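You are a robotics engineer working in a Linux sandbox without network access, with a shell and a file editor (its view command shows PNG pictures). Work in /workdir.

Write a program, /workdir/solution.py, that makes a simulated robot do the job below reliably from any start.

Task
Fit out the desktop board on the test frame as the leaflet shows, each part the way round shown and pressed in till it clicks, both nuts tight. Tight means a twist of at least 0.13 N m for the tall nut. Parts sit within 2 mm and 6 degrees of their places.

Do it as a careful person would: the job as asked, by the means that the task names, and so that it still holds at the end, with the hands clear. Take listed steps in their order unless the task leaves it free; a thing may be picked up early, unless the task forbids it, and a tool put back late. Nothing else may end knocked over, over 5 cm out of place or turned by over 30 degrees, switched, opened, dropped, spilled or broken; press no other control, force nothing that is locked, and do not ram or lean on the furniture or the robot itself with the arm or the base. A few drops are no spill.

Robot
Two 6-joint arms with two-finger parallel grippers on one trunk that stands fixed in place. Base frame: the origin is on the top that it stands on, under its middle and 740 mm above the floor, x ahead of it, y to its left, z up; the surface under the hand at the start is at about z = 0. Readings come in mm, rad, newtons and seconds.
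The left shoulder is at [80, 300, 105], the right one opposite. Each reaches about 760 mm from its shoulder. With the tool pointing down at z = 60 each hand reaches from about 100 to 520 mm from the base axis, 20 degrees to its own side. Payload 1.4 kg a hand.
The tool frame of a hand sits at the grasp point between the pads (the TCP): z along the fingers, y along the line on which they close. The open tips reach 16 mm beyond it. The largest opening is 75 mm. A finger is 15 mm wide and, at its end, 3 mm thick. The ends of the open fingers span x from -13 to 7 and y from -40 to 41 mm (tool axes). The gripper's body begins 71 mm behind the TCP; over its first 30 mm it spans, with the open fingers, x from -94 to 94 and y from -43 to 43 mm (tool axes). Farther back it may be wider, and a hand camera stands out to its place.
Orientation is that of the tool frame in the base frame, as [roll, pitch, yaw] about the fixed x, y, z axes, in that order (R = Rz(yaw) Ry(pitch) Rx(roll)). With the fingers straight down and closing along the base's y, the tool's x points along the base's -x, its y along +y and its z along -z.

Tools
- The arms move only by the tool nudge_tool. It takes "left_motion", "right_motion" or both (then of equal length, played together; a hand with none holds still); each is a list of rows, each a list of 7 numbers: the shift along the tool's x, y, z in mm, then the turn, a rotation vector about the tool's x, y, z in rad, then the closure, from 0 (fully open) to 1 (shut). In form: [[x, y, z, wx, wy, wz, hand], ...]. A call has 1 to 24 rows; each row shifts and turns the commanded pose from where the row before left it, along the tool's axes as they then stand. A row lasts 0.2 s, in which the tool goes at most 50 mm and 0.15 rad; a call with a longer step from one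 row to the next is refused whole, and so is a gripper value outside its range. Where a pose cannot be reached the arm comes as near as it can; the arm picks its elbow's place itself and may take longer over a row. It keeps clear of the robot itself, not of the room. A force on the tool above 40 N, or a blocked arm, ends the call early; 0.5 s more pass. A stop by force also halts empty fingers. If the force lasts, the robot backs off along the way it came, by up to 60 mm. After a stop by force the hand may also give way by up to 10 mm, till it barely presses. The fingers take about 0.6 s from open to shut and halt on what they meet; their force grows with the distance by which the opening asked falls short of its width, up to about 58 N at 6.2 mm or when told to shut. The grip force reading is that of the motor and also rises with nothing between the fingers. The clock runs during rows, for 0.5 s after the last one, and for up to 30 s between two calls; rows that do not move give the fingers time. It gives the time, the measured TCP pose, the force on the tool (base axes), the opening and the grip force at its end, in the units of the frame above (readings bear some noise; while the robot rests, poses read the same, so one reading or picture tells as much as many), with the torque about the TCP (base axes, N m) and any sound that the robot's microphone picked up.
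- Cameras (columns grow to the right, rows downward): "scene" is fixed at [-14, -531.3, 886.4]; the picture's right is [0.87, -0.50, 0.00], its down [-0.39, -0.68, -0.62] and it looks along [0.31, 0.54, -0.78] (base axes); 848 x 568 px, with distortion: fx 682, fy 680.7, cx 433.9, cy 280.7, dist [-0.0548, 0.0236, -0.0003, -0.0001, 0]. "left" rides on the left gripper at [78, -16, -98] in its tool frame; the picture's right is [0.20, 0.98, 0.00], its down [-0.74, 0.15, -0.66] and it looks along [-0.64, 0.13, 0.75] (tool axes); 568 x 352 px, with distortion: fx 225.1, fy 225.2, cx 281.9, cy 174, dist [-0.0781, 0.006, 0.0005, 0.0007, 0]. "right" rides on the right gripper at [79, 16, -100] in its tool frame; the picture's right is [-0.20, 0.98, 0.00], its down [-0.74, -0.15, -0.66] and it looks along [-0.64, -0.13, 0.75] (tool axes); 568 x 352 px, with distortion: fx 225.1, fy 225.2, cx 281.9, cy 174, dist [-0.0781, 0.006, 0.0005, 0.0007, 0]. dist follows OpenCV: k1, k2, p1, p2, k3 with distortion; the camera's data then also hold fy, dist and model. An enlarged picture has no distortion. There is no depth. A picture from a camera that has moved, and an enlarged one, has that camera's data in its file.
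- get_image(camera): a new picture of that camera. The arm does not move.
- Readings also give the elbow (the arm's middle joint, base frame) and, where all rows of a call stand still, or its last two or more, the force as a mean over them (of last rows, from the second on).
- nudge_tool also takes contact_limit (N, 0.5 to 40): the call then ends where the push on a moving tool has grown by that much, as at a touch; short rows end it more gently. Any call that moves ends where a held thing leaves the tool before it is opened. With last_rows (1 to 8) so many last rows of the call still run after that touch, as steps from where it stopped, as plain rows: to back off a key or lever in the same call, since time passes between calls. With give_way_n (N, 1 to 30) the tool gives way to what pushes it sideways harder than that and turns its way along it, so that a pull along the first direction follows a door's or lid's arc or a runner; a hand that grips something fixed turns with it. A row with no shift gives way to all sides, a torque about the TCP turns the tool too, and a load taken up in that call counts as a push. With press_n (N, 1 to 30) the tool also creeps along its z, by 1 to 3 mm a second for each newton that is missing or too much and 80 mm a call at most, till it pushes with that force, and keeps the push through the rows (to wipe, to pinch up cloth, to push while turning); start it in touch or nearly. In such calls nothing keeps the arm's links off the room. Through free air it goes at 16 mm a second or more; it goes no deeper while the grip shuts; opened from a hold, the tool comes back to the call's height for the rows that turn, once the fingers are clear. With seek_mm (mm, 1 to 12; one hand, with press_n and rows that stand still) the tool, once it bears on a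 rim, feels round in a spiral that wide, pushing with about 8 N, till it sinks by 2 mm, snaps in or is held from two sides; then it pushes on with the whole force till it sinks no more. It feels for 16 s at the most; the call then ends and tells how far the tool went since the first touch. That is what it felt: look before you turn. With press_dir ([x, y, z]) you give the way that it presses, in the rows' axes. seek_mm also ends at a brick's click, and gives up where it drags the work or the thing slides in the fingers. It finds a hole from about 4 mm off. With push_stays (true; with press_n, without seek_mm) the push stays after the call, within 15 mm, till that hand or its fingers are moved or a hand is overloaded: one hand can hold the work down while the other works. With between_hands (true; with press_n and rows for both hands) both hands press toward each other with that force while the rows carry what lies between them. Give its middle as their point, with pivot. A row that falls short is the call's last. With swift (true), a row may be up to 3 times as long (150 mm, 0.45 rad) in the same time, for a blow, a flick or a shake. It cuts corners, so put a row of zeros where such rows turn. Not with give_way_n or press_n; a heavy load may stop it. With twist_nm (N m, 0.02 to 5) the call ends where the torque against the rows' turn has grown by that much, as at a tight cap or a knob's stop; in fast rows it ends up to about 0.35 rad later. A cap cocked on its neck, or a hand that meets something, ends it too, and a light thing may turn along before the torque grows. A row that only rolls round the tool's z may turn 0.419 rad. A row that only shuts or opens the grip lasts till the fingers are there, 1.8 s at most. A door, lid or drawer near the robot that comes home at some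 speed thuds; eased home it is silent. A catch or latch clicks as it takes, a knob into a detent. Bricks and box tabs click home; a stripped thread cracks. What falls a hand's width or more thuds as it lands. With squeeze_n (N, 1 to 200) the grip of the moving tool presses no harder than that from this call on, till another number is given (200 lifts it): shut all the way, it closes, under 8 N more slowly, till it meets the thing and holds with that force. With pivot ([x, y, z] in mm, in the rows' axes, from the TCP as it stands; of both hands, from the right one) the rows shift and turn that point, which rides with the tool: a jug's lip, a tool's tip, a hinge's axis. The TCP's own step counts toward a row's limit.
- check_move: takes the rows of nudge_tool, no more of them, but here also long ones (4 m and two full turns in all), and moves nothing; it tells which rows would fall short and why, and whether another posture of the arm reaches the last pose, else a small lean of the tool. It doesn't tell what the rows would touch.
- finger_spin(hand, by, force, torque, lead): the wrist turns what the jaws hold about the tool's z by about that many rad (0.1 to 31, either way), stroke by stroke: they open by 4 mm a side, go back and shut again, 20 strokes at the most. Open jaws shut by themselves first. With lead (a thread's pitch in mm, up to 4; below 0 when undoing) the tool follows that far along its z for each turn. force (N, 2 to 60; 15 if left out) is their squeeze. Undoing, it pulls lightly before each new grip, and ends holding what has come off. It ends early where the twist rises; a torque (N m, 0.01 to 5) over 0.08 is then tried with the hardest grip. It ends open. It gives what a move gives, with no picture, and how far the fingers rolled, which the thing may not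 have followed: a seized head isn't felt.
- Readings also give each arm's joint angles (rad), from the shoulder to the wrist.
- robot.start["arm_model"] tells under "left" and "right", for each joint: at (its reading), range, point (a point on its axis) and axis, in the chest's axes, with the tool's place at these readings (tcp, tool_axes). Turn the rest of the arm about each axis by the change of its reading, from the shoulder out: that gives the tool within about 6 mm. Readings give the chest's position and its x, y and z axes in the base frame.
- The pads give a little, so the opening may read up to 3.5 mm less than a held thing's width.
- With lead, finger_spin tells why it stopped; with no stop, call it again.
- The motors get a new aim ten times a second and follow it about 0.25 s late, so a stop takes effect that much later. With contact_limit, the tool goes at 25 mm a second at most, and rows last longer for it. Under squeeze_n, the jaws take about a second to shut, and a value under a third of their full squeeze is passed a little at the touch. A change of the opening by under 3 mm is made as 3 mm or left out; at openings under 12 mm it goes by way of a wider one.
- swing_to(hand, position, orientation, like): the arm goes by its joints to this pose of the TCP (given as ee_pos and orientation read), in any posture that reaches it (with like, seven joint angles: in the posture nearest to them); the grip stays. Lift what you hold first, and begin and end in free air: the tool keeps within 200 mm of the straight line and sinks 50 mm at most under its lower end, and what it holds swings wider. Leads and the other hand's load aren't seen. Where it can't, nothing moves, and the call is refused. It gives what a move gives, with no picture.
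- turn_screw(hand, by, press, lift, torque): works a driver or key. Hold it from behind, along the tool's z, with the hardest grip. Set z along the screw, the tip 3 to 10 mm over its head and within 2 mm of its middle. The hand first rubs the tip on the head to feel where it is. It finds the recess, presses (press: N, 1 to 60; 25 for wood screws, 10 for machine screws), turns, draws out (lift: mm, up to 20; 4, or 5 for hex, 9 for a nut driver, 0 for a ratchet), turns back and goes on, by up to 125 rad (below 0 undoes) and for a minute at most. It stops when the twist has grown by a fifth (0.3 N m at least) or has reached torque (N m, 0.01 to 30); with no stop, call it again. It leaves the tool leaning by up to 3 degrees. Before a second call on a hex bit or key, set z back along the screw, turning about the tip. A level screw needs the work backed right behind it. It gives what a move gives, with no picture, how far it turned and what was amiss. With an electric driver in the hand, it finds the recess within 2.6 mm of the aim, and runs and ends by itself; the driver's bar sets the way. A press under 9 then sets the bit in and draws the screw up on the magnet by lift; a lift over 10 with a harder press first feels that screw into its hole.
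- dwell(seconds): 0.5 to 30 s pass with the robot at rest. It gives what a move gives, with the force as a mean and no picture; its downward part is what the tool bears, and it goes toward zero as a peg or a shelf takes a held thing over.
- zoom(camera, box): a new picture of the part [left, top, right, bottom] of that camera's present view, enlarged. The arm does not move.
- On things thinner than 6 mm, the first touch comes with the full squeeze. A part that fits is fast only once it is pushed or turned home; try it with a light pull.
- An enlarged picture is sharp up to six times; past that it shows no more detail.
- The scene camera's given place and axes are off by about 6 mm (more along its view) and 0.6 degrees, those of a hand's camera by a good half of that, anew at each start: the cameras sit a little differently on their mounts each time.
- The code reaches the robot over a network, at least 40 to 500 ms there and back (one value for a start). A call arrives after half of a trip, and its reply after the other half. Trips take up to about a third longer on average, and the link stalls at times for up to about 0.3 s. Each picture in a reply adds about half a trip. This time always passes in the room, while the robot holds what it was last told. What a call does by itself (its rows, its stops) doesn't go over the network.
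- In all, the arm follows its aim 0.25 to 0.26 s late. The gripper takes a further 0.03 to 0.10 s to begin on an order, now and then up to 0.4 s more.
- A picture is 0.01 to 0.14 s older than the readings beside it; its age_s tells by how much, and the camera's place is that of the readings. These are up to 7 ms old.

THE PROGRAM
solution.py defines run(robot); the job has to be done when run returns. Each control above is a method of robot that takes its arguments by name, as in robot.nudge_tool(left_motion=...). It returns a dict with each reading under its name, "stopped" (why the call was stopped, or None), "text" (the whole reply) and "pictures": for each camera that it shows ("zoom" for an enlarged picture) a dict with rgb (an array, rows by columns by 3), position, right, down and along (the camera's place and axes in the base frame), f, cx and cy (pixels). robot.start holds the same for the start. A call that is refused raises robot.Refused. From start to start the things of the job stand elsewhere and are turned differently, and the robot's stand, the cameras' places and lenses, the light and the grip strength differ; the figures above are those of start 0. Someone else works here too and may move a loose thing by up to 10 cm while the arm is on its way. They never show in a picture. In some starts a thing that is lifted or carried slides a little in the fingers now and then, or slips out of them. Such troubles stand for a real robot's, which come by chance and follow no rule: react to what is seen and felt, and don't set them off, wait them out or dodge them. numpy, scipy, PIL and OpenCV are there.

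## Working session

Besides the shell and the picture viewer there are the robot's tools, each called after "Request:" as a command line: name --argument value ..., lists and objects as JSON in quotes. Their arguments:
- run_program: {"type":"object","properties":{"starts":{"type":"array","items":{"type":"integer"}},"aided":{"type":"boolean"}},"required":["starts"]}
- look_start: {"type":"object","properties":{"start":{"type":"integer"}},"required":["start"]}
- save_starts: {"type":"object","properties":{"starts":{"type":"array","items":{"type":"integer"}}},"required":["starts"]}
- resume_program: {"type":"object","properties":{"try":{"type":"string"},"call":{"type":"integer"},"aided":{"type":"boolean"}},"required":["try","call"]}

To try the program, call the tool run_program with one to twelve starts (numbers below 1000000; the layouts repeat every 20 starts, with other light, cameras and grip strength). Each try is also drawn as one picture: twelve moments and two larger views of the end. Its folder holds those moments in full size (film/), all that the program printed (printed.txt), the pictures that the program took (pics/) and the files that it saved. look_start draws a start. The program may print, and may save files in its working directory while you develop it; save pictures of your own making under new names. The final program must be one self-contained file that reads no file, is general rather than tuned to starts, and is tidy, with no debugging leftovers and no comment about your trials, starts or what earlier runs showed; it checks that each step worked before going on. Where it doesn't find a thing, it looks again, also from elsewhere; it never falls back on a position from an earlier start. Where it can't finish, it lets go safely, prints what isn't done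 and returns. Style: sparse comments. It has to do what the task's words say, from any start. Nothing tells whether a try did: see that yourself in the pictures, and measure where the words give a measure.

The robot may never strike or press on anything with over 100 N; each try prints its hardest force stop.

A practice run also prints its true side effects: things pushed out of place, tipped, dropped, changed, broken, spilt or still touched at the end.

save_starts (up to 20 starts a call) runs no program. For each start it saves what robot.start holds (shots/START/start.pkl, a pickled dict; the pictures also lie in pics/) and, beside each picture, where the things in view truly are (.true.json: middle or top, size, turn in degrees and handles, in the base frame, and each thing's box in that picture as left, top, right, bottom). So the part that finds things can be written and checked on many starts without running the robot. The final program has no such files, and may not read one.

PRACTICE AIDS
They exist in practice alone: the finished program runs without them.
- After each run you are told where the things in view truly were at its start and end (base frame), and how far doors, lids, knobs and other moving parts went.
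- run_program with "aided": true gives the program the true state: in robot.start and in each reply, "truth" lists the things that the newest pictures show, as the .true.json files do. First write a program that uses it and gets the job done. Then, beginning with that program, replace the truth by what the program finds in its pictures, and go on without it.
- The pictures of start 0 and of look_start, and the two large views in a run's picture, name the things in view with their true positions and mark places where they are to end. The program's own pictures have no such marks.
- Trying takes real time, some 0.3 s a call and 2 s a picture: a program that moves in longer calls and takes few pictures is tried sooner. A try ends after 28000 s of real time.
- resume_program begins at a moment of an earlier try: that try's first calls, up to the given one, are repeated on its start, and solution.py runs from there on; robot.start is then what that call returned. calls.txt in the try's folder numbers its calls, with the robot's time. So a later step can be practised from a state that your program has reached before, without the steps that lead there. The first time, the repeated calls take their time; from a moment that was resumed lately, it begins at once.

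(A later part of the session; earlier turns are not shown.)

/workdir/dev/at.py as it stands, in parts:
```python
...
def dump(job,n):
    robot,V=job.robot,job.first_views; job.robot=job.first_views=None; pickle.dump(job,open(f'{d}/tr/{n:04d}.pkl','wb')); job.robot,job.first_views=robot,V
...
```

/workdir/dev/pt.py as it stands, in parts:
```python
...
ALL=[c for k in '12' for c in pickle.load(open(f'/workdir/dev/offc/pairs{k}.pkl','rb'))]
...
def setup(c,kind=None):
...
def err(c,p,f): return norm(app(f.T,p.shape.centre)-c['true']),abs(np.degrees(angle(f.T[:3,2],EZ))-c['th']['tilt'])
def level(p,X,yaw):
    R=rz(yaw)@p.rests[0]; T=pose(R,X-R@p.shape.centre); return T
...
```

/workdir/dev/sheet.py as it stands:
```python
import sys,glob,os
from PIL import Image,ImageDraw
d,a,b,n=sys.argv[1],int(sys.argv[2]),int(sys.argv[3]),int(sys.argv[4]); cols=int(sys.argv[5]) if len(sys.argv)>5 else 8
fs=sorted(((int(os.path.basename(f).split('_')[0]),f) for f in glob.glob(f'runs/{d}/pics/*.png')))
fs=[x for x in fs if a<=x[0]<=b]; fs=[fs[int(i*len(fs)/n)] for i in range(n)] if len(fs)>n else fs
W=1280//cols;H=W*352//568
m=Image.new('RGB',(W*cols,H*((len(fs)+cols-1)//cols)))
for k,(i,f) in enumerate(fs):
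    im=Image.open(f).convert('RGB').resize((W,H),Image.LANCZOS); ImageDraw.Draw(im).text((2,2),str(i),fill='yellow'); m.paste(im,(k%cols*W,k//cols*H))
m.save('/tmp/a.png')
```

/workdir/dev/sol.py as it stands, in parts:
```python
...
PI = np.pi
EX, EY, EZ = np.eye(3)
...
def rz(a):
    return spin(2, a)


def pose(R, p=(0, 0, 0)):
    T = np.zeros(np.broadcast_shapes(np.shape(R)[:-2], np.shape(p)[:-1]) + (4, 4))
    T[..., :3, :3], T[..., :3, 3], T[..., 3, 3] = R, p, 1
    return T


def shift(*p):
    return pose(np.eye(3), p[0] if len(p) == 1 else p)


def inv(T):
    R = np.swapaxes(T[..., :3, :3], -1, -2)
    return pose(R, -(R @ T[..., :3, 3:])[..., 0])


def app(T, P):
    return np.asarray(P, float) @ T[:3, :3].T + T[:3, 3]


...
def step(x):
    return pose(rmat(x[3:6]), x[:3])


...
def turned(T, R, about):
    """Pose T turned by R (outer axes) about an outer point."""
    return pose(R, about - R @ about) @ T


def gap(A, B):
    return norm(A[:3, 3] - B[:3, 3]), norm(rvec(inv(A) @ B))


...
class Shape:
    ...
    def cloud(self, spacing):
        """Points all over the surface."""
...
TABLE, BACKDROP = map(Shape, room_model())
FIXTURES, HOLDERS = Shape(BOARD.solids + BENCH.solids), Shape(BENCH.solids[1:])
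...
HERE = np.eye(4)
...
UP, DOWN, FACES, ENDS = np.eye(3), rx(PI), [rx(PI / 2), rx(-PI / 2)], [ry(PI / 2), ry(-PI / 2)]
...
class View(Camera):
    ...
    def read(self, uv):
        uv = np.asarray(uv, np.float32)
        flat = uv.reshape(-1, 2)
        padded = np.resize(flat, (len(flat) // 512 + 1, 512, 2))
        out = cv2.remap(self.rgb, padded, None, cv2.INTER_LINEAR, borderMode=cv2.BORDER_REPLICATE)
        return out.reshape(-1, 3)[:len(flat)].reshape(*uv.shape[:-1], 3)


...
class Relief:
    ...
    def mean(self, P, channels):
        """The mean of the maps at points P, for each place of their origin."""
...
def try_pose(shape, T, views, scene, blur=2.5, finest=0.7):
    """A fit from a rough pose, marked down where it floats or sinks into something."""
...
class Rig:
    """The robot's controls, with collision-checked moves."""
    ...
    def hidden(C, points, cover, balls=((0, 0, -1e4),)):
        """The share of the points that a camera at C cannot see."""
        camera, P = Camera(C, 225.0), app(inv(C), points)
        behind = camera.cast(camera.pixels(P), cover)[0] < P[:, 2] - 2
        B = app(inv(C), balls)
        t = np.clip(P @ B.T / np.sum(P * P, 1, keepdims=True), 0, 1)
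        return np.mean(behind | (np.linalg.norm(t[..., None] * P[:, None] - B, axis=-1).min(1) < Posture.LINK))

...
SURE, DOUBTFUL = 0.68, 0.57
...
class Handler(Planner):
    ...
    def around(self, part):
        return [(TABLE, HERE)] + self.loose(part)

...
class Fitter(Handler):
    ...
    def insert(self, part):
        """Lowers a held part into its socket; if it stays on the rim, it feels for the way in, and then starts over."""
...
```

View /tmp/a.png

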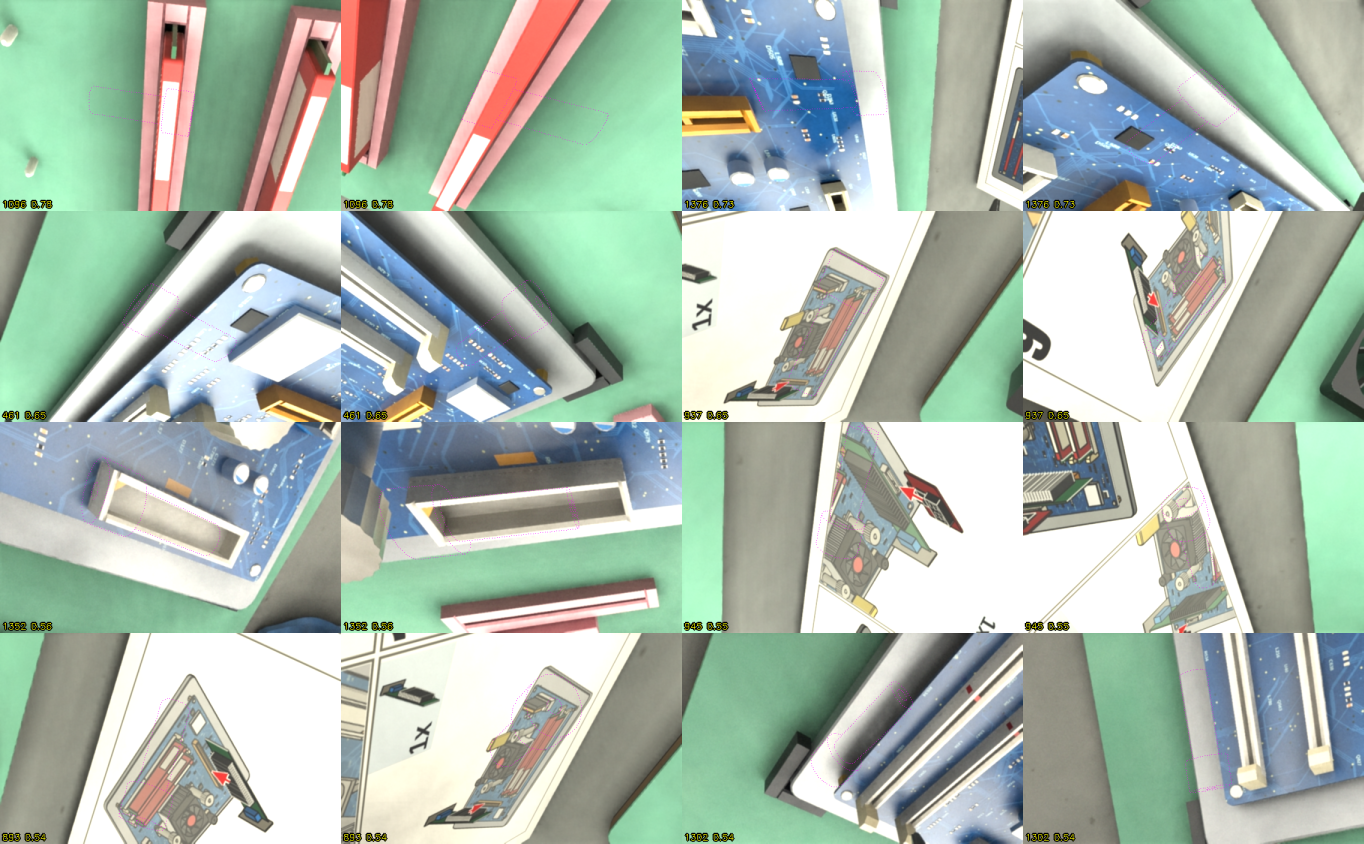

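```bash
cd /workdir; sed -n 140,255p src/a_geom.py; cat src/i_plan.py
```

```text
def box(x, y, sx, sy, z0, z1, colour, **style):
    return block(x - sx / 2, x + sx / 2, y - sy / 2, y + sy / 2, z0, z1, colour, **style)


def ring(x, y, d, n=20):
    a = np.arange(n) * 2 * PI / n
    return np.c_[x + d / 2 * np.cos(a), y + d / 2 * np.sin(a)]


def rod(x, y, d, z0, z1, colour, n=20, **style):
    return prism(ring(x, y, d, n), z0, z1, colour, round_=n > 8, **style)


def rounded(x, y, sx, sy, r):
    return [(x + np.sign(np.cos(a)) * (sx / 2 - r) + r * np.cos(a + d),
             y + np.sign(np.sin(a)) * (sy / 2 - r) + r * np.sin(a + d))
            for a in PI / 4 + np.arange(4) * PI / 2 for d in np.linspace(-PI / 4, PI / 4, 4)]


def taper(low, high, z0, z1, colour):
    return loft(np.insert(low, 2, z0, 1), np.insert(high, 2, z1, 1), colour, round_=True)


def wall(axis, a0, a1, inner, outer, z0, z1, bevel, colour, **style):
    """A wall along x (axis 0) or y, bevelled at the top of its inner side."""
    s = np.sign(outer - inner)
    return prism([(inner, z0), (outer, z0), (outer, z1), (inner + s * bevel, z1), (inner, z1 - bevel)],
                 a0, a1, colour, axis, **style)


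def slab(outline, y0, y1, colour, **style):
    return prism(outline, y0, y1, colour, 1, **style)


def pocket(x, y, sx, sy, ix, iy, z0, z1, bevel, colour, **style):
    return sum((wall(0, x - sx / 2, x + sx / 2, y + s * iy / 2, y + s * sy / 2, z0, z1, bevel, colour, **style)
                + wall(1, y - sy / 2, y + sy / 2, x + s * ix / 2, x + s * sx / 2, z0, z1, bevel, colour, **style)
                for s in (-1, 1)), [])


class Shape:
    """A union of convex solids, with its faces and edges. A shiny one shows no reliable colours."""

    def __init__(self, solids, shiny=False):
        self.solids, self.shiny = solids, shiny
        V, N, D, colours, E, faces, smooth, spans = [], [], [], [], [], [], [], []
        v0 = f0 = 0
        for low, high, colour, top, round_, faint in solids:
            n, P = len(low), np.vstack([low, high])
            i, j = np.arange(n), (np.arange(n) + 1) % n
            normals = np.vstack([np.cross(high[j] - low[i], high[i] - low[j]),
                                 np.cross(low[n // 3] - low[0], low[2 * n // 3] - low[0]),
                                 np.cross(high[n // 3] - high[0], high[2 * n // 3] - high[0])])
            points = np.vstack([(low[i] + low[j] + high[i] + high[j]) / 4, low.mean(0), high.mean(0)])
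            normals *= np.sign(np.sum(normals * (points - P.mean(0)), 1))[:, None]
            normals /= np.maximum(np.linalg.norm(normals, axis=1), 1e-12)[:, None]
            V.append(P)
            N.append(normals)
            D.append(np.sum(normals * points, 1))
            colours += [colour] * (n + 1) + [top]
            if not faint:
                E.append(v0 + np.vstack([np.c_[i, j], np.c_[i, j] + n, np.c_[j, j + n]]))
                faces.append(f0 + np.vstack([np.c_[i, 0 * i + n], np.c_[i, 0 * i + n + 1], np.c_[i, j]]))
                smooth += [False] * (2 * n) + [round_] * n
            spans.append((v0, v0 + 2 * n, f0, f0 + n + 2))
            v0, f0 = v0 + 2 * n, f0 + n + 2
        self.V, self.N, self.D = np.vstack(V), np.vstack(N), np.concatenate(D)
        self.colours = np.array(colours, float)
        self.E = np.vstack(E) if E else np.zeros((0, 2), int)
        self.faces = np.vstack(faces) if E else np.zeros((0, 2), int)
        self.smooth = np.array(smooth, bool)
        self.spans = np.array(spans)
        self.starts = self.spans[:, 0]
        self.lows, self.highs = np.minimum.reduceat(self.V, self.starts), np.maximum.reduceat(self.V, self.starts)
        self.low, self.high = self.V.min(0), self.V.max(0)
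        self.centre, self.radius = (self.low + self.high) / 2, norm(self.high - self.low) / 2

    @lru_cache(maxsize=64)
    def cloud(self, spacing):
        """Points all over the surface."""
        points = []
        for low, high, *_ in self.solids:
            for i in range(len(low)):
                a, b, c, d = low[i], low[i - 1], high[i], high[i - 1]
                for p, q, r, s in (a, b, c, d), (a, b, *[low.mean(0)] * 2), (c, d, *[high.mean(0)] * 2):
                    u = np.linspace(0, 1, int(max(norm(q - p), norm(s - r)) / spacing) + 2)[:, None, None]
                    v = np.linspace(0, 1, int(max(norm(r - p), norm(s - q)) / spacing) + 2)[:, None]
                    points.append(((p + u * (q - p)) * (1 - v) + (r + u * (s - r)) * v).reshape(-1, 3))
        points = np.vstack(points)
        points = points[np.argsort(-np.linalg.norm(points - self.centre, axis=1))]
        return points[np.unique(np.round(points / spacing), axis=0, return_index=True)[1]]

    def distance(self, P, reach):
        """How near points P come, up to reach; below zero if one lies inside."""
        P = P[np.all((P > self.low - reach) & (P < self.high + reach), 1)]
        if not len(P):
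            return reach
        spans = self.spans[np.all((self.lows < P.max(0) + reach) & (self.highs > P.min(0) - reach), 1), 2:]
        if not len(spans):
            return reach
        counts = spans[:, 1] - spans[:, 0]
        firsts = np.cumsum(counts) - counts
        faces = np.arange(counts.sum()) + np.repeat(spans[:, 0] - firsts, counts)
        return min(reach, float(np.maximum.reduceat(P @ self.N[faces].T - self.D[faces], firsts, 1).min()))


def clearance(P, scene, reach):
    """How near points P come to a scene, a list of shapes with their poses."""
    low, high = P.min(0), P.max(0)
    for shape, T in scene:
        centre = app(T, shape.centre)
        if norm(centre - np.clip(centre, low, high)) < shape.radius + reach:
            reach = min(reach, shape.distance((P - T[:3, 3]) @ T[:3, :3], max(reach, 0.0)))
    return reach


# ---------------------------------------------------------------- planning grips

STANDOFF, LIFT = 28.0, 30.0
# The cost of a handover, and the cost up to which the place for it counts as easy.
HANDOVER, EASY = 1.6, 1.2


@lru_cache(maxsize=None)
def clears_part(arm, part, grip, slack):
    """Whether a hand that opens by slack touches the part with its pads only."""
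    hand = hand_model(arm.side, round(grip.width + 1), slack=slack)
    return hand.distance(app(inv(grip.G), part.shape.cloud(2.5)), 1) > 0.1


@lru_cache(maxsize=None)
def middle_grips(arm, part):
    """A sample of the grips in which a hand may hold a part between two handovers, with their costs."""
    grips = (part.grips[k] for k in np.random.default_rng(2).permutation(len(part.grips)))
    return [(grip.cost, grip) for grip in itertools.islice((g for g in grips if clears_part(arm, part, g, 12.0)), 150)]


def hands_apart(arm, grip, other):
    """The room between two hands on one part."""
    M, rooms = inv(grip.G) @ other.G, []
    for side, a, b, T in (arm.side, grip, other, M), (-arm.side, other, grip, inv(M)):
        hand = hand_model(side, round(a.width), slack=12.0)
        rooms.append(hand.distance(app(T, hand_cloud(-side, b.width)), 8))
        if rooms[-1] < 1.5:
            break
    return min(rooms)


class Planner(Surveyor):
    """Chooses grips: one to pick a part up, one to fit it, and handovers between them."""

    def access(self, arm, part, T, grip, scene, lenient=False):
        """The cost of a grip on a part at T, and how wide to open for it; if lenient, the fingers may brush things."""
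        tool, best = T @ grip.G, (np.inf, None)
        lift, give, margin = (0.5 * LIFT, 1.6, 0.0) if lenient else (LIFT, 0.0, 0.04)
        q = arm.joints(np.array([tool, tool @ shift(0, 0, -STANDOFF), shift(0, 0, lift) @ tool]))
        cost = grip.cost + np.max(arm.strain(q, margin))
        if not np.isfinite(cost):
            return best
        posture = Posture(arm, q[0], grip.width)
        room, own = posture.from_scene(scene, 4) + give, posture.from_itself(25)
        for slack, extra in (6.0, 0.5), (10.0, 0.15), (16.0, 0):
            opening = min(grip.width + slack, OPEN)
            if room > 0 and clears_part(arm, part, grip.plain, slack):
                room = min(room, clearance(app(tool, hand_cloud(arm.side, opening)), scene, 4) + give)
                if room > 0:
                    best = min(best, (cost + extra + 0.9 / (room + 0.5) - 0.2, opening))
        if best[1] is None or own < -4 * give or posture.links_apart(Posture(arm.other, PARKED, OPEN)) < 0:
            return np.inf, None
        unseen = self.hidden(tool @ shift(0, 0, -STANDOFF) @ arm.eye, part.outline(T), scene)
        return best[0] + 3 * unseen ** 3 + 1 - own / 25, best[1]

    def opening_for(self, arm, part, T, grip):
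        openings = (self.access(arm, part, T, grip, self.scene(part), lenient)[1] for lenient in (False, True))
        return next(filter(None, openings), min(grip.width + 7, OPEN))

    def options(self, arm, part, T, grips, fitting, most, lenient=False):
        """Costs of the grips that an arm can have on a part at T, the cheapest first."""
        if not grips:
            return []
        scene, tools = self.scene(part), T @ np.array([grip.G for grip in grips])
        lean = np.arccos(np.clip(-tools[:, 2, 2], -1, 1))
        penalty = np.where(lean < part.lean + 0.1 * lenient, 4 * lean ** 2, np.inf) if fitting else lean ** 2
        rough, found = penalty + arm.strain(arm.joints(tools), 0) + [grip.cost for grip in grips], []
        for k in np.argsort(rough):
            if len(found) == most or rough[k] == np.inf:
                break
            cost = self.access(arm, part, T, grips[k], scene, lenient)[0]
            if cost < np.inf:
                found.append((cost + penalty[k], grips[k]))
        return sorted(found, key=lambda option: option[0])

    def meeting(self, arm, part, grip, other):
        """The cost of passing a part from the arm's grip to the other arm's, and the part's pose for it."""
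        chance = np.random.default_rng(1)
        T = arm.base @ pose(Rotation.random(6000, chance).as_matrix(),
                            chance.uniform([140, -110, 110], [300, 110, 260], (6000, 3))) @ shift(-part.shape.centre)
        back = shift(0, 0, -STANDOFF - 10)
        q = [hand.joints(T @ g.G @ move) for move in (HERE, back) for hand, g in ((arm, grip), (arm.other, other))]
        cost = sum(hand.strain(j) for hand, j in zip((arm, arm.other) * 2, q)) / 2
        cost += 0.1 * sum(np.sum((j[:, 4:] - [PI / 2, 0]) ** 2, 1) for j in q[:2])
        cost = np.nan_to_num(cost + (T[:, 2, 3] - 100) / 150, nan=np.inf, posinf=np.inf)
        scene = self.scene(part)
        for k in np.argsort(cost)[:60]:
            if cost[k] < np.inf:
                a, b = Posture(arm, q[0][k], grip.width), Posture(arm.other, q[1][k], other.width + 16)
                if (min(a.cloud[:, 2].min(), b.cloud[:, 2].min()) > 45 and a.links_apart(b) > 5
                        and min(a.room(scene, 25), b.room(scene, 25)) >= 25):
                    return cost[k], T[k]
        return np.inf, None

    def relay(self, part, hands, layers, bound):
        """The cheapest way through layers of (cost, grip), one for each hand in turn; handovers are tested lazily."""
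        grips = [[grip for _, grip in layer] for layer in layers]
        costs = [np.array([cost for cost, _ in layer]) for layer in layers]
        axes = [np.array([grip.G[:3, 2] for grip in layer]) for layer in grips]
        steps, tested = [np.where(a @ b.T < 0.55, HANDOVER, np.inf) for a, b in zip(axes, axes[1:])], set()
        for _ in range(4000):
            totals = [costs[0]]
            for cost, matrix in zip(costs[1:], steps):
                totals.append(np.min(totals[-1][:, None] + matrix, 0) + cost)
            way = [totals[-1].argmin()]
            if totals[-1][way[0]] >= bound:
                break
            for total, matrix in zip(totals[-2::-1], steps[::-1]):
                way.insert(0, np.argmin(total + matrix[:, way[0]]))
            tests = [(stage, k, way[k], way[k + 1]) for stage in (0, 1) for k in range(len(steps))]
            stage, k, i, j = test = next((test for test in tests if test not in tested), (None,) * 4)
            if stage is None:
                return totals[-1].min(), [(hand, layer[i]) for hand, layer, i in zip(hands, grips, way)]
            tested.add(test)
            if stage == 0:
                room = hands_apart(hands[k], grips[k][i], grips[k + 1][j])
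                steps[k][i, j] += 2 / room - 0.25 if room >= 1.5 else np.inf
            else:
                steps[k][i, j] += max(self.meeting(hands[k], part, grips[k][i], grips[k + 1][j])[0] - EASY, 0) / 2
        return np.inf, None

    def plan(self, part, T=None):
        """The cheapest chain of (arm, grip) to the part's seat, from the pose T or else from its holder; or None."""
        ends, starts, plans = {}, {}, [(np.inf, None)]
        for arm in self.arms:
            fitting = [grip for grip in part.grips if grip.fits]
            found = self.options(arm, part, part.above(part.drop), fitting, True, 72 // part.turns)
            ends[arm] = [(cost, grip.moved(S @ grip.G)) for cost, grip in found for S in part.twins]
            if T is not None:
                starts[arm] = self.options(arm, part, T, part.grips, False, 100)
                costs = {grip: cost - grip.cost for cost, grip in ends[arm]}
                direct = [(cost + costs[grip], grip) for cost, grip in self.options(arm, part, T, list(costs), False, 40)]
            else:
                starts[arm] = [(0.0, part.grip)] * (part.holder is arm)
                direct = [(0.5 * cost - 0.5, part.grip) for cost, _ in self.endings(part)] * (part.holder is arm)
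            plans += [(cost, [(arm, grip)]) for cost, grip in direct]
        best = min(plans, key=lambda plan: plan[0])
        for count, arm in itertools.product((1, 2, 3), self.arms):
            hands = [arm, arm.other] * 2
            if starts[arm] and ends[hands[count]] and count * HANDOVER + 0.3 < best[0]:
                layers = [starts[arm], *(middle_grips(hand, part) for hand in hands[1:count]), ends[hands[count]]]
                best = min(best, self.relay(part, hands, layers, best[0] - 0.3), key=lambda plan: plan[0])
        return best[1]

    def endings(self, part):
        """The ways to seat a part as it is held: their costs, and its grip as seen from the seat."""
        grips = [part.grip.moved(S @ part.grip.G) for S in part.twins if part.grip.fits]
        return self.options(part.holder, part, part.above(part.drop), grips, True, 24, True)

    def lodgings(self, arm, part, grip):
        """Poses in which a hand can lay a part on a free place of the mat: the handiest first, aslant if need be."""
        rests = (np.array(part.rests)[:, None] @ part.twins[:, :3, :3]).reshape(-1, 3, 3)
        rests = rests[np.argsort(rests[:, 2] @ grip.G[:3, 2], kind="stable")[:4]]
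        places, scene = plane((-130, -350), (111, 351), 20, MAT_Z).reshape(-1, 1, 3), self.scene(part)
        taken = self.loose(part) + [(HOLDERS, HERE), (part.shape, part.source)]
        others = cKDTree(np.vstack([app(T, shape.cloud(6)) for shape, T in taken])[:, :2])
        for slant in 0, 0.5, 1:
            R = np.array([rmat(slant * unit(np.cross(EZ, rest @ grip.G[:3, 2]))) @ rest for rest in rests])
            R = (rz(np.arange(12) * PI / 6)[:, None] @ R).reshape(-1, 3, 3)
            P = (part.outline(HERE) - part.shape.centre) @ np.swapaxes(R, 1, 2)
            T = pose(R, places - R @ part.shape.centre - P[..., 2].min(1)[:, None] * EZ).reshape(-1, 4, 4)
            room = others.query((places[:, None] + P)[..., :2], distance_upper_bound=25)[0].min(-1).ravel()
            tools = T @ grip.G
            cost = (arm.strain(arm.joints(tools)) + 2 * tools[:, 2, 2] - np.minimum(room, 25) / 10
                    + np.hypot(T[:, 0, 3] + 20, abs(T[:, 1, 3]) - 230) / 150)
            cost = np.where((room > 7 + 8 * slant) & (abs(T[:, 1, 3]) > 140) & np.isfinite(cost), cost, np.inf)
            yield from (T[k] for k in np.argsort(cost)[:150]
                        if cost[k] < np.inf and self.access(arm, part, T[k], grip, scene, True)[1])
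```

```bash
cd /workdir; cat src/k_fit.py; cat dev/det.py; cat dev/d2.py
```

```text
# ---------------------------------------------------------------- fitting parts

# A row's turn of a nut, how far the thread takes it in that turn, and the twist that counts as tight.
STROKE, LEAD, TIGHT = 0.143, 0.016, 0.25


class Fitter(Handler):
    """Brings held parts into their sockets, presses them home and tightens the nuts."""
    eyes = ()

    @staticmethod
    def foot(part):
        """Points around the part's foot, from its socket's rim up to where it hovers."""
        P = part.shape.cloud(part.shape.radius / 3)
        P = P[P[:, 2] < 9] * [1, 1, 0]
        return np.vstack([app(part.above(height), P) for height in (part.entry, part.entry + 10)])

    def watch(self, part, blur=1.2):
        """Measures a part at its socket."""
        part.spread = widen(part.spread, 0.3 * blur, 0.008 * blur)
        points = [np.vstack([part.outline(), self.foot(part)]), self.foot(part)]
        if not any(self.sight(part, self.eyes, points, [30, 5], b, 0.5).good for b in (blur, 4)):
            raise Trouble(f"the {part.name} is not seen at its socket")
        return part.offset()

    def second_eye(self, arm, part):
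        """Brings the other hand's camera to where it sees the socket from another side."""
        own, self.eyes = unit((arm.tool @ arm.eye)[:3, 3] - part.seat[:3, 3]), [arm]
        later = arm.joints(part.above(part.drop) @ part.grip.G) if part.holder else None
        with suppress(Trouble):
            self.aim(arm.other, part, self.foot(part),
                     lambda ways, q: 3 * (ways @ own) ** 2 + 3 * (ways[:, 2] - 0.45) ** 2, later)
            self.eyes = self.arms

    def stands(self, part):
        """Whether fresh looks from two sides show a part in its socket."""
        arm = self.nearer_arm(part.seat[:3, 3])
        self.park(arm.other)
        self.aim(arm, part, part.outline(), lambda ways, q: 4 * (ways[:, 2] - 0.75) ** 2)
        self.second_eye(arm, part)
        with suppress(Trouble):
            self.watch(part, 2.5)
            return part.entered()
        return False

    def fit_for_socket(self, part):
        """The best grip, as seen from the seat, that a held part's present one amounts to."""
        for _, grip in self.endings(part):
            return grip
        raise Trouble(f"the {part.name} has shifted in the fingers")

    def hover(self, part):
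        """Carries the part over its socket."""
        arm, grip = part.holder, self.fit_for_socket(part)
        part.grip, part.spread = grip, widen(np.zeros((6, 6)), 1.0, 0.03)
        self.park(arm.other)
        self.travel(arm, arm.joints(part.above(part.entry + 24) @ grip.G))
        self.check_hold(part)
        self.fit_for_socket(part)
        part.spread = widen(part.spread, 1.5, 0.03)
        self.second_eye(arm, part)

    def steer(self, part, height):
        """Lines a held part up with its socket, at a height over its seat."""
        arm = part.holder
        for k in range(9):
            aside, above, lean = self.watch(part, 1.2 if k > 1 else 2.5)
            if aside < 0.6 + 0.04 * k * k and lean < 0.02 + 0.001 * k * k and abs(above - height) < 2.5 + 0.2 * k:
                return
            if not k:
                self.fit_for_socket(part)
            T = part.above(height) @ part.grip.G
            if k > 1 and aside < 2.5:
                T[:2, 3] -= 0.45 * (part.seat - part.T)[:2, 3]
            self.descend(arm, T)
        raise Trouble(f"the {part.name} does not line up with its socket")

    def headroom(self, part):
        """How far a held part can sink till it is low enough to be dropped, or the fingertips meet the socket."""
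        return min(part.offset()[1] - part.drop, self.posture(part.holder).cloud[:, 2].min() - part.seat[2, 3])

    def insert(self, part):
        """Lowers a held part into its socket; if it stays on the rim, it feels for the way in, and then starts over."""
        arm = part.holder
        for _ in range(4):
            self.steer(part, part.entry + 3)
            for seeking in False, True:
                if part.drop:
                    self.line(arm, shift(0, 0, -0.5 - self.headroom(part)) @ arm.tool, 1)
                elif seeking:
                    self.press(arm, 9, 8, seek_mm=2.5)
                else:
                    self.press(arm, 6, 6 + int(part.entry / 2))
                if part.clicks:
                    part.T, part.planted = part.seat, True
                    return
                aside, above, _ = self.watch(part, 2.5)
                part.planted = part.entered() or bool(part.drop) and aside < 1 and self.headroom(part) < 1.2
                if part.planted:
                    return
                if aside > 3:
                    break
            self.line(arm, shift(0, 0, max(part.entry + 6 - above, 4)) @ arm.tool, 2)
        raise Trouble(f"the {part.name} does not enter its socket")

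    def push(self, part, arm, most):
        """Wiggles the part off any rim, presses ever harder till it clicks, and takes the push off again."""
        clicks = part.clicks
        if part.offset()[1] > 3:
            self.press(arm, 8, 16, 1.5 * UP[np.argmin(part.shape.high[:2])])
        for force in 14, 22, 30:
            if force <= most and part.clicks == clicks:
                self.press(arm, force, 8)
        with suppress(Trouble):
            for _ in range(most - 30):
                if part.clicks != clicks or norm(arm.force) > most - 4:
                    break
                self.line(arm, shift(0, 0, -1.5 if most <= 40 else -7) @ arm.tool, 0.6 if most <= 40 else 4)
        self.press(arm, 1, 6)

    def shove(self, part, grips, most):
        """Takes hold of a part that stands in its socket, sets it upright and pushes it down."""
        options = [(cost, arm, grip) for arm in self.arms
                   for cost, grip in self.options(arm, part, part.T, grips, True, 4)]
        if not options:
            raise Trouble(f"no hand can take hold of the {part.name}")
        _, arm, grip = min(options, key=lambda option: option[0])
        upright, askew = swing(part.T[:3, 2], EZ), part.askew()
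        self.grasp(part, arm, grip)
        if askew:
            self.line(arm, turned(arm.tool, upright, part.T[:3, 3]), 0.5)
        self.push(part, arm, most)
        self.let_go(part)
        self.eyes = [arm]

    def fingertips(self, part, spot):
        """The arm and the pose for pressing on a spot with shut fingers."""
        leans = [rx(a) @ ry(b) for a, b in itertools.product(np.arange(-4, 5) * 0.13, repeat=2)]
        R = (np.array(leans)[:, None] @ rz(np.arange(12) * PI / 6) @ ry(PI)).reshape(-1, 3, 3)
        T = pose(R, spot) @ shift(-0.7, 0, -TIP)
        q = np.array([arm.joints(T) for arm in self.arms])
        cost = 8 * (1 - R[:, 2, 2] ** 2) + [arm.strain(j) + 0.1 * abs(j[:, 5]) for arm, j in zip(self.arms, q)]
        for k in np.argsort(cost, None)[:200]:
            i, j = divmod(k, len(T))
            if cost[i, j] < np.inf and Posture(self.arms[i], q[i, j], 0).room(self.scene(part), 3) > 2:
                return self.arms[i], T[j]
        raise Trouble(f"no fingertip can press the {part.name}")

    def poke(self, part, most):
        """Presses on the middle of a part's top."""
        spot = part.shape.high[2] * EZ
        arm, T = self.fingertips(part, app(part.T, spot))
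        self.park(arm.other)
        self.jaws(arm, 0)
        self.travel(arm, arm.joints(shift(0, 0, 20) @ T))
        self.eyes = [arm]
        for height in 8, 1:
            self.watch(part, 2)
            self.line(arm, pose(T[:3, :3], app(part.T, spot) + height * EZ) @ shift(-0.7, 0, -TIP), 2)
        self.push(part, arm, most)
        self.line(arm, shift(0, 0, 30) @ arm.tool, 6)
        self.second_eye(arm, part)

    def sweep(self, part):
        """An arm, and the tool's poses in a nut's frame for the longest clockwise stroke it can make."""
        G = pose(rz(-STROKE * np.arange(44)) @ ry(PI), 33 * EZ) @ shift(1, 0, -TIP)
        scene, costs = self.scene(part), []
        for arm in self.arms:
            Q = arm.joints(part.seat @ G)
            costs.append([cost if cost < np.inf and Posture(arm, q, 28).room(scene, 2) > 1 else np.inf
                          for q, cost in zip(Q, arm.strain(Q))])
        for length in 25, 19, 13, 8:
            strokes = (np.arange(len(G))[:, None] + np.arange(length)) % len(G)
            total = np.array(costs)[:, strokes].sum(-1)
            i, k = np.unravel_index(total.argmin(), total.shape)
            if total[i, k] < np.inf:
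                return self.arms[i], G[strokes[k]]
        raise Trouble("no hand can turn the nut")

    def tighten(self, part):
        """Runs a nut down stroke by stroke, till it twice withstands a firm twist."""
        arm, G = self.sweep(part)
        self.park(arm.other)
        self.jaws(arm, 28)
        self.travel(arm, arm.joints(shift(0, 0, STANDOFF) @ part.above(part.offset()[1]) @ G[0]))
        self.eyes, stops = [arm], 0
        to_go = self.watch(part, 2.5)[1]
        self.line(arm, part.above(to_go + 10) @ G[0], 4)
        for _ in range(700 // len(G)):
            height = self.watch(part, 1.5)[1]
            if stops == 2 or not part.entered():
                break
            self.line(arm, part.above(height) @ G[0], 2)
            self.jaws(arm, 0, squeeze_n=200 if min(height, to_go) < 1.2 else 15)
            if not 13 < arm.opening < 20:
                raise Trouble("the nut is not between the fingers")
            poses = [part.above(height - 0.3 - LEAD * k) @ T for k, T in enumerate(G)]
            resisted = "torque" in str(self.follow(arm, poses[1:], twist_nm=TIGHT)["stopped"])
            reached = int(np.argmin([gap(arm.tool, T)[1] for T in poses]))
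            to_go -= LEAD * reached
            if not resisted or height > 1.5:
                stops = 0
            elif not stops or reached * STROKE < 1.2:
                stops += 1
            self.jaws(arm, 28)
            self.follow(arm, [shift(0, 0, min(1 + k, 4)) @ T for k, T in enumerate(poses[reached::-1][:24])])
        self.line(arm, shift(0, 0, STANDOFF) @ arm.tool, 6)
        if stops < 2 or height > 1.5 or not part.entered():
            raise Trouble("the nut does not come tight")
import sys,glob,json; sys.path.insert(0,'/workdir/dev')
from dbg import *
def survey(n):
    f=sorted(glob.glob(f'/workdir/runs/*_start{n}/survey.pkl'))[-1]
    V,L,R=pickle.load(open(f,'rb'))
    for v in V: v.rgb=v.rgb.astype(np.float32)
    return V,L,R
def truth(n):
    T={}
    for f in glob.glob(f'/workdir/shots/{n}/pics/*.true.json'):
        for th in json.load(open(f))['things']: T[th['name'],tuple(th['centre'])]=th
    B=[np.array(c)+[70,315,0] for (m,c) in T if 'boot' in m] or [np.array(c)+[95,-175,0] for (m,c) in T if 'processor' in m]; B=B[0]; B[2]=29.5
    return [(m,np.array(c)-B,th) for (m,c),th in T.items()]
KEY={'processor':'processor','cooler':'finned','nut':'nut','fan':'fan','memory stick':'memory','power module':'power','boot stick':'boot','beeper':'beeper','graphics card':'graphics','test card':'test card'}
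def detect(n,verbose=True):
    V,L,R=survey(n); TR=truth(n); t=time.time()
    rel=Relief(V,(-240,-460),(160,460)); P=rel.P
    allowed=np.float32((abs(P[...,0])>100)|(abs(P[...,1])>118))
    parts=[K() for K in KINDS]; scene=[(TABLE,HERE)]; out=[]
    for p in sorted(parts,key=lambda p:-np.prod(p.shape.high-p.shape.low)):
        F=search(p,rel,None,scene,allowed); f=F[0]; p.T=f.T; p.fit=f; scene=scene+[(p.shape,p.T)]
        c=app(f.T,p.shape.centre); tr=[(norm(c-x),th) for m,x,th in TR if KEY[p.name] in m]
        d,th=min(tr,key=lambda a:a[0]) if tr else (-1,{'tilt':-1})
        tilt=np.degrees(angle(f.T[:3,2],EZ))
        other=[g for g in F if gap(g.T@shift(p.shape.centre),f.T@shift(p.shape.centre))[0]>12]
        bad=d>7 or abs(tilt-th['tilt'])>12
        if bad or verbose or p.name in('nut','beeper'): out.append(f"{p.name[:4]}{'!' if bad else ''} {f.quality:.2f}/{other[0].quality if other else 0:.2f}"+(f"(d{d:.0f} t{tilt:.0f}/{th['tilt']} e{f.edges:.2f} c{f.colours:.2f})" if bad or verbose else ''))
    print(n,f'{time.time()-t:.0f}s',' '.join(out),flush=True)
    pickle.dump([p.T for p in parts],open(f'/workdir/dev/det/{n}.pkl','wb'))
    return parts,V,rel
if __name__=='__main__':
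    for n in sys.argv[1:]: detect(int(n),len(sys.argv)<3)
"""first-survey detection on rebuilt tries: rank of the true place among each part's guesses"""
import sys; sys.path.insert(0,'/workdir/dev')
import off
from det import *
def go(run,verbose=False):
    r=off.job(run); n=int(run.split('start')[1])%20; TR=truth(n); t=time.time()
    seen={}; s0=sol.search
    def s1(part,*a): seen[part]=F=s0(part,*a); return F
    sol.search=s1; r.spot(r.things,r.views,BENCH_AREA); sol.search=s0; out=[]
    for p in r.things:
        tr=[x for m,x,th in TR if KEY[p.name] in m]
        d=lambda T:min([norm(app(T,p.shape.centre)-x) for x in tr],default=-1)
        G=[T for T in [p.T]+p.guesses if T is not None]; rank=next((k for k,T in enumerate(G) if d(T)<9),None)
        F=seen[p]; good=[f for f in F if d(f.T)<9]; bad=[f for f in F if d(f.T)>20]
        q=lambda F:max(F,key=lambda f:f.quality) if F else None
        g,b=q(good),q(bad)
        if rank!=0 or p.name in('nut','beeper'):
            out.append(f"{p.name[:3]}{'' if rank==0 else '!'+str(rank)} "+(f"{g.quality:.2f}(e{g.edges:.2f}c{g.colours:.2f})#{F.index(g)}" if g else '-')+(f"/{b.quality:.2f}" if b else ''))
            if verbose and rank!=0:
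                for f in sorted(F,key=lambda f:-f.quality)[:9]: print('   ',p.name,app(f.T,p.shape.centre).round(),f'q{f.quality:.2f} e{f.edges:.2f} c{f.colours:.2f} d{d(f.T):.0f}')
    print(run[9:],f'{time.time()-t:.0f}s',' '.join(out),flush=True); return r
if __name__=='__main__':
    for run in sys.argv[1:]: go(run,len(sys.argv)==2)
```

```bash
cd /workdir; cat > /tmp/p5.py <<'E'
import sys; sys.path.insert(0,'/workdir/dev')
from pt import *
SOLID=[(FIXTURES,HERE),(TABLE,HERE),(BACKDROP,shift(18*EX))]
def tp(shape,T,views,scene,blur=2.5,finest=0.3):
    fit=try_pose(shape,T,views,scene,blur,finest)
    P=app(fit.T,shape.cloud(shape.radius/4))
    fit.buried=Rig.hidden(pose(DOWN,P.mean(0)+2000*EZ),P+3*EZ,SOLID)
    fit.trust*=np.interp(fit.buried,[0.15,0.6],[1,0.5])
    return fit
def new(r,part,views,doubt,good=0.78,n=36):
    for v in views: v.doubt=np.diag(np.repeat(doubt,3))
    sc=r.around(part); centre=shift(part.shape.centre)
    best=max((tp(part.shape,part.T@pose(rz(roll)),views,sc,blur) for roll in part.rolls for blur in (2.5,5)),key=lambda f:f.trust)
    for k in range(n):
        if best.trust>good: break
        T=(part.T,best.T)[k%2]
        T=turned(T,rz(PI*(k%6>3)),app(T,part.shape.centre))
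        S=T@centre@step(r.chance.normal(0,np.repeat([2.5,4/part.shape.radius],3)))@inv(centre)
        best=max(best,tp(part.shape,S,views,sc,(2.5,4)[k//2%2]),key=lambda f:f.trust)
    best.k=k
    return best
if __name__=='__main__':
  doubt=[float(x) for x in sys.argv[2:4]]
  if sys.argv[1]=='t':
    out=[]
    for c in ALL:
        if c['k'] in(2,3):
            r,p,V,X=setup(c); t=time.time(); f=new(r,p,V,doubt); e=err(c,p,f); out.append((f.trust,*e,c['run'][9:],f.k))
    print(doubt,' '.join(f'{x[0]:.2f}/{x[4]}'+(f'({x[3]} d{x[1]:.0f} a{x[2]:.0f})' if x[0]<.78 or x[1]>5 or x[2]>8 else '') for x in sorted(out)))
  else:
    out=[]
    for c in [c for c in ALL if c['k'] is None and c['run'][-3:]=='110']:
        r,p,V,X=setup(c,Nut); F=[tp(p.shape,level(p,X,y),V,r.around(p),2.5,0.3) for y in np.arange(10)*PI/5]
        p.T=max(F,key=lambda f:f.trust).T; f=new(r,p,V,doubt,n=24); out.append((f.trust,c['pair'][0],f.edges,f.colours,f.T,X))
    out.sort(key=lambda x:-x[0]); pickle.dump(out,open('/tmp/false.pkl','wb'))
    print(doubt,len(out),' '.join(f'{x[0]:.2f}({x[1]} c{x[3]:.2f})' for x in out[:14]))
E
(time python3 /tmp/p5.py t 1.5 0.008; python3 /tmp/p5.py t 2.5 0.005 ) > /tmp/o1 2>&1 & (time python3 /tmp/p5.py f 1.5 0.008) > /tmp/o2 2>&1; wait; cat /tmp/o1 /tmp/o2
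```

```text
[1.5, 0.008] 0.77/35(115 d2 a1) 0.81/10 0.81/0 0.82/5 0.83/0 0.84/0 0.85/4 0.85/4 0.87/0 0.88/0 0.88/20 0.88/26 0.89/7 0.89/0 0.89/2 0.90/0 0.90/0 0.90/0 0.91/0 0.91/0 0.91/0 0.92/3 0.92/1 0.92/0 0.92/8(105 d9 a4) 0.92/8 0.92/0 0.92/8 0.92/0 0.93/16 0.93/0 0.93/0 0.93/0 0.93/0 0.93/0 0.93/0 0.94/0 0.95/0

real	0m30.216s
user	0m29.595s
sys	0m0.364s
[2.5, 0.005] 0.68/35(83 d2 a0) 0.76/35(115 d2 a2) 0.78/8 0.80/16 0.81/10 0.82/0 0.84/2 0.84/0 0.86/0 0.87/0 0.88/0 0.88/4 0.89/2 0.89/20 0.89/0 0.90/0 0.90/0 0.90/0 0.91/0 0.91/8 0.91/0 0.91/3 0.91/4(105 d9 a4) 0.91/0 0.91/8 0.91/0 0.92/0 0.92/0 0.92/0 0.92/0 0.93/0 0.93/8 0.93/0 0.93/0 0.93/0 0.94/0 0.94/1 0.95/0
[1.5, 0.008] 96 0.59(549 c0.65) 0.58(616 c0.55) 0.57(1352 c0.59) 0.55(937 c0.53) 0.54(1302 c0.61) 0.54(457 c0.50) 0.53(1316 c0.57) 0.50(612 c0.47) 0.50(945 c0.55) 0.49(584 c0.35) 0.49(1320 c0.53) 0.49(1163 c0.61) 0.48(482 c0.46) 0.48(636 c0.55)

real	6m12.989s
user	6m11.856s
sys	0m0.228s
```

```bash
cd /workdir; cat > /tmp/p6.py <<'E'
import sys; sys.path.insert(0,'/workdir/dev'); sys.path.insert(0,'/tmp')
from p5 import *
res={}
for c in ALL[int(sys.argv[1])::2]:
    if c['k'] is None or c['k'] in (2,3): continue
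    r,p,V,X=setup(c); t=time.time(); f0=old(r,p,V); t=time.time(); f=new(r,p,V,[1.5,.008]); res.setdefault(p.name,[]).append((f.trust,*err(c,p,f),time.time()-t,c['run'][9:],f0.trust,f.buried,gap(f.T,f0.T)))
for k,v in res.items():
    v.sort(); print(k,len(v),f'{np.mean([x[3] for x in v]):.1f}s bur{max(x[6] for x in v):.2f}',' '.join(f'{x[0]:.2f}'+(f'({x[4]} d{x[1]:.0f} a{x[2]:.0f} was {x[5]:.2f} gap {x[7][0]:.1f} {x[7][1]:.2f})' if x[0]<.7 or x[1]>5 or x[2]>8 or x[7][0]>2 or x[7][1]>.1 else '') for x in v))
E
python3 /tmp/p6.py 0 > /tmp/o1 2>&1 & python3 /tmp/p6.py 1 > /tmp/o2 2>&1; wait; cat /tmp/o1 /tmp/o2
```

```text
processor 8 2.6s bur0.00 0.75 0.76 0.76 0.77 0.79 0.80 0.81 0.81
fan 11 0.7s bur0.00 0.49(110 d6 a0 was 0.41 gap 8.7 0.02) 0.84 0.85 0.88 0.88 0.88 0.89 0.89 0.90 0.90 0.90
power module 6 1.0s bur0.00 0.74 0.81 0.83 0.89 0.91 0.91
beeper 6 1.4s bur0.00 0.67(84 d2 a0 was 0.66 gap 0.5 0.01) 0.78 0.80 0.85 0.88 0.89
test card 12 0.6s bur0.05 0.72 0.86 0.87 0.88 0.90 0.91 0.91 0.92 0.92 0.92 0.93 0.93
boot stick 14 1.9s bur0.04 0.74(107 d1 a0 was 0.72 gap 0.7 3.14) 0.76 0.77 0.77 0.78 0.78 0.78 0.78 0.78 0.79 0.79 0.80 0.80 0.81
graphics card 4 0.3s bur0.00 0.82 0.84 0.85 0.85
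cooler 6 0.3s bur0.00 0.83 0.85 0.85 0.85 0.86 0.87
memory stick 6 0.7s bur0.04 0.78(93 d1 a2 was 0.78 gap 2.4 0.04) 0.78 0.79 0.83 0.84 0.86
cooler 7 1.1s bur0.08 0.22(83 d38 a30 was 0.08 gap 19.5 2.78) 0.83 0.83 0.84 0.84 0.85 0.85
memory stick 8 3.3s bur0.07 0.71(101 d2 a5 was 0.61 gap 3.7 0.12) 0.71(111 d5 a2 was 0.67 gap 5.9 0.08) 0.73 0.74(80 d1 a1 was 0.71 gap 2.8 0.07) 0.74(83 d2 a1 was 0.74 gap 3.2 0.08) 0.78 0.78(94 d2 a3 was 0.79 gap 2.4 0.04) 0.83
boot stick 6 0.3s bur0.04 0.78 0.79 0.81 0.84 0.84 0.85
graphics card 6 1.1s bur0.00 0.77 0.80 0.81(99 d1 a14 was 0.81 gap 0.4 0.00) 0.85 0.86 0.88
processor 11 1.2s bur0.00 0.77 0.78 0.79 0.79 0.79 0.80 0.80 0.80 0.80 0.81 0.81
beeper 12 1.7s bur0.34 0.11(83 d13 a15 was 0.15 gap 26.7 3.05) 0.73 0.74(112 d6 a18 was 0.71 gap 0.3 0.05) 0.80 0.80(108 d2 a0 was 0.78 gap 1.9 3.14) 0.81 0.81 0.83 0.84 0.85 0.86 0.88(115 d1 a1 was 0.88 gap 0.4 3.14)
test card 6 0.3s bur0.05 0.81 0.89 0.89 0.90 0.91 0.91
fan 5 0.3s bur0.00 0.84 0.87 0.89 0.91 0.91
power module 10 0.8s bur0.00 0.75 0.82 0.84 0.87 0.90 0.90 0.91 0.92 0.93 0.93
```

```bash
cd /workdir
python3 - <<'E'
import sys; sys.path.insert(0,'/workdir/dev')
from ed import sub
print(open('/workdir/dev/ed.py').read())
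E
python3 dev/sheet.py 032_start108 1140 1200 24 6; ls runs/032_start108/pics | awk -F_ '$1>=1140 && $1<=1260' | grep png | tr '\n' ' '
```

```text
def sub(f,a,b,n=1):
    f='/workdir/'+f; s=open(f).read(); assert s.count(a)==n,(f,a,s.count(a)); open(f,'w').write(s.replace(a,b))

1141_zoom.png 1147_left.png 1150_zoom.png 1152_zoom.png 1154_zoom.png 1157_zoom.png 1159_zoom.png 1161_zoom.png 1163_zoom.png 1165_zoom.png 1169_zoom.png 1171_zoom.png 1173_zoom.png 1175_zoom.png 1177_zoom.png 1179_zoom.png 1181_zoom.png 1184_zoom.png 1186_zoom.png 1188_zoom.png 1190_zoom.png 1192_zoom.png 1194_zoom.png 1196_zoom.png 1199_zoom.png 1201_zoom.png 1204_zoom.png 1206_zoom.png 1208_zoom.png 1210_zoom.png 1212_zoom.png 1215_zoom.png 1217_zoom.png 1219_zoom.png 1222_zoom.png 1224_zoom.png 1226_zoom.png 1228_zoom.png 1231_zoom.png 1233_zoom.png 1235_zoom.png 1237_zoom.png 1239_zoom.png 1241_zoom.png 1243_zoom.png 1245_zoom.png 1247_zoom.png 1249_zoom.png 1251_zoom.png 1253_zoom.png 1255_zoom.png 1257_zoom.png 1259_left.png 
```

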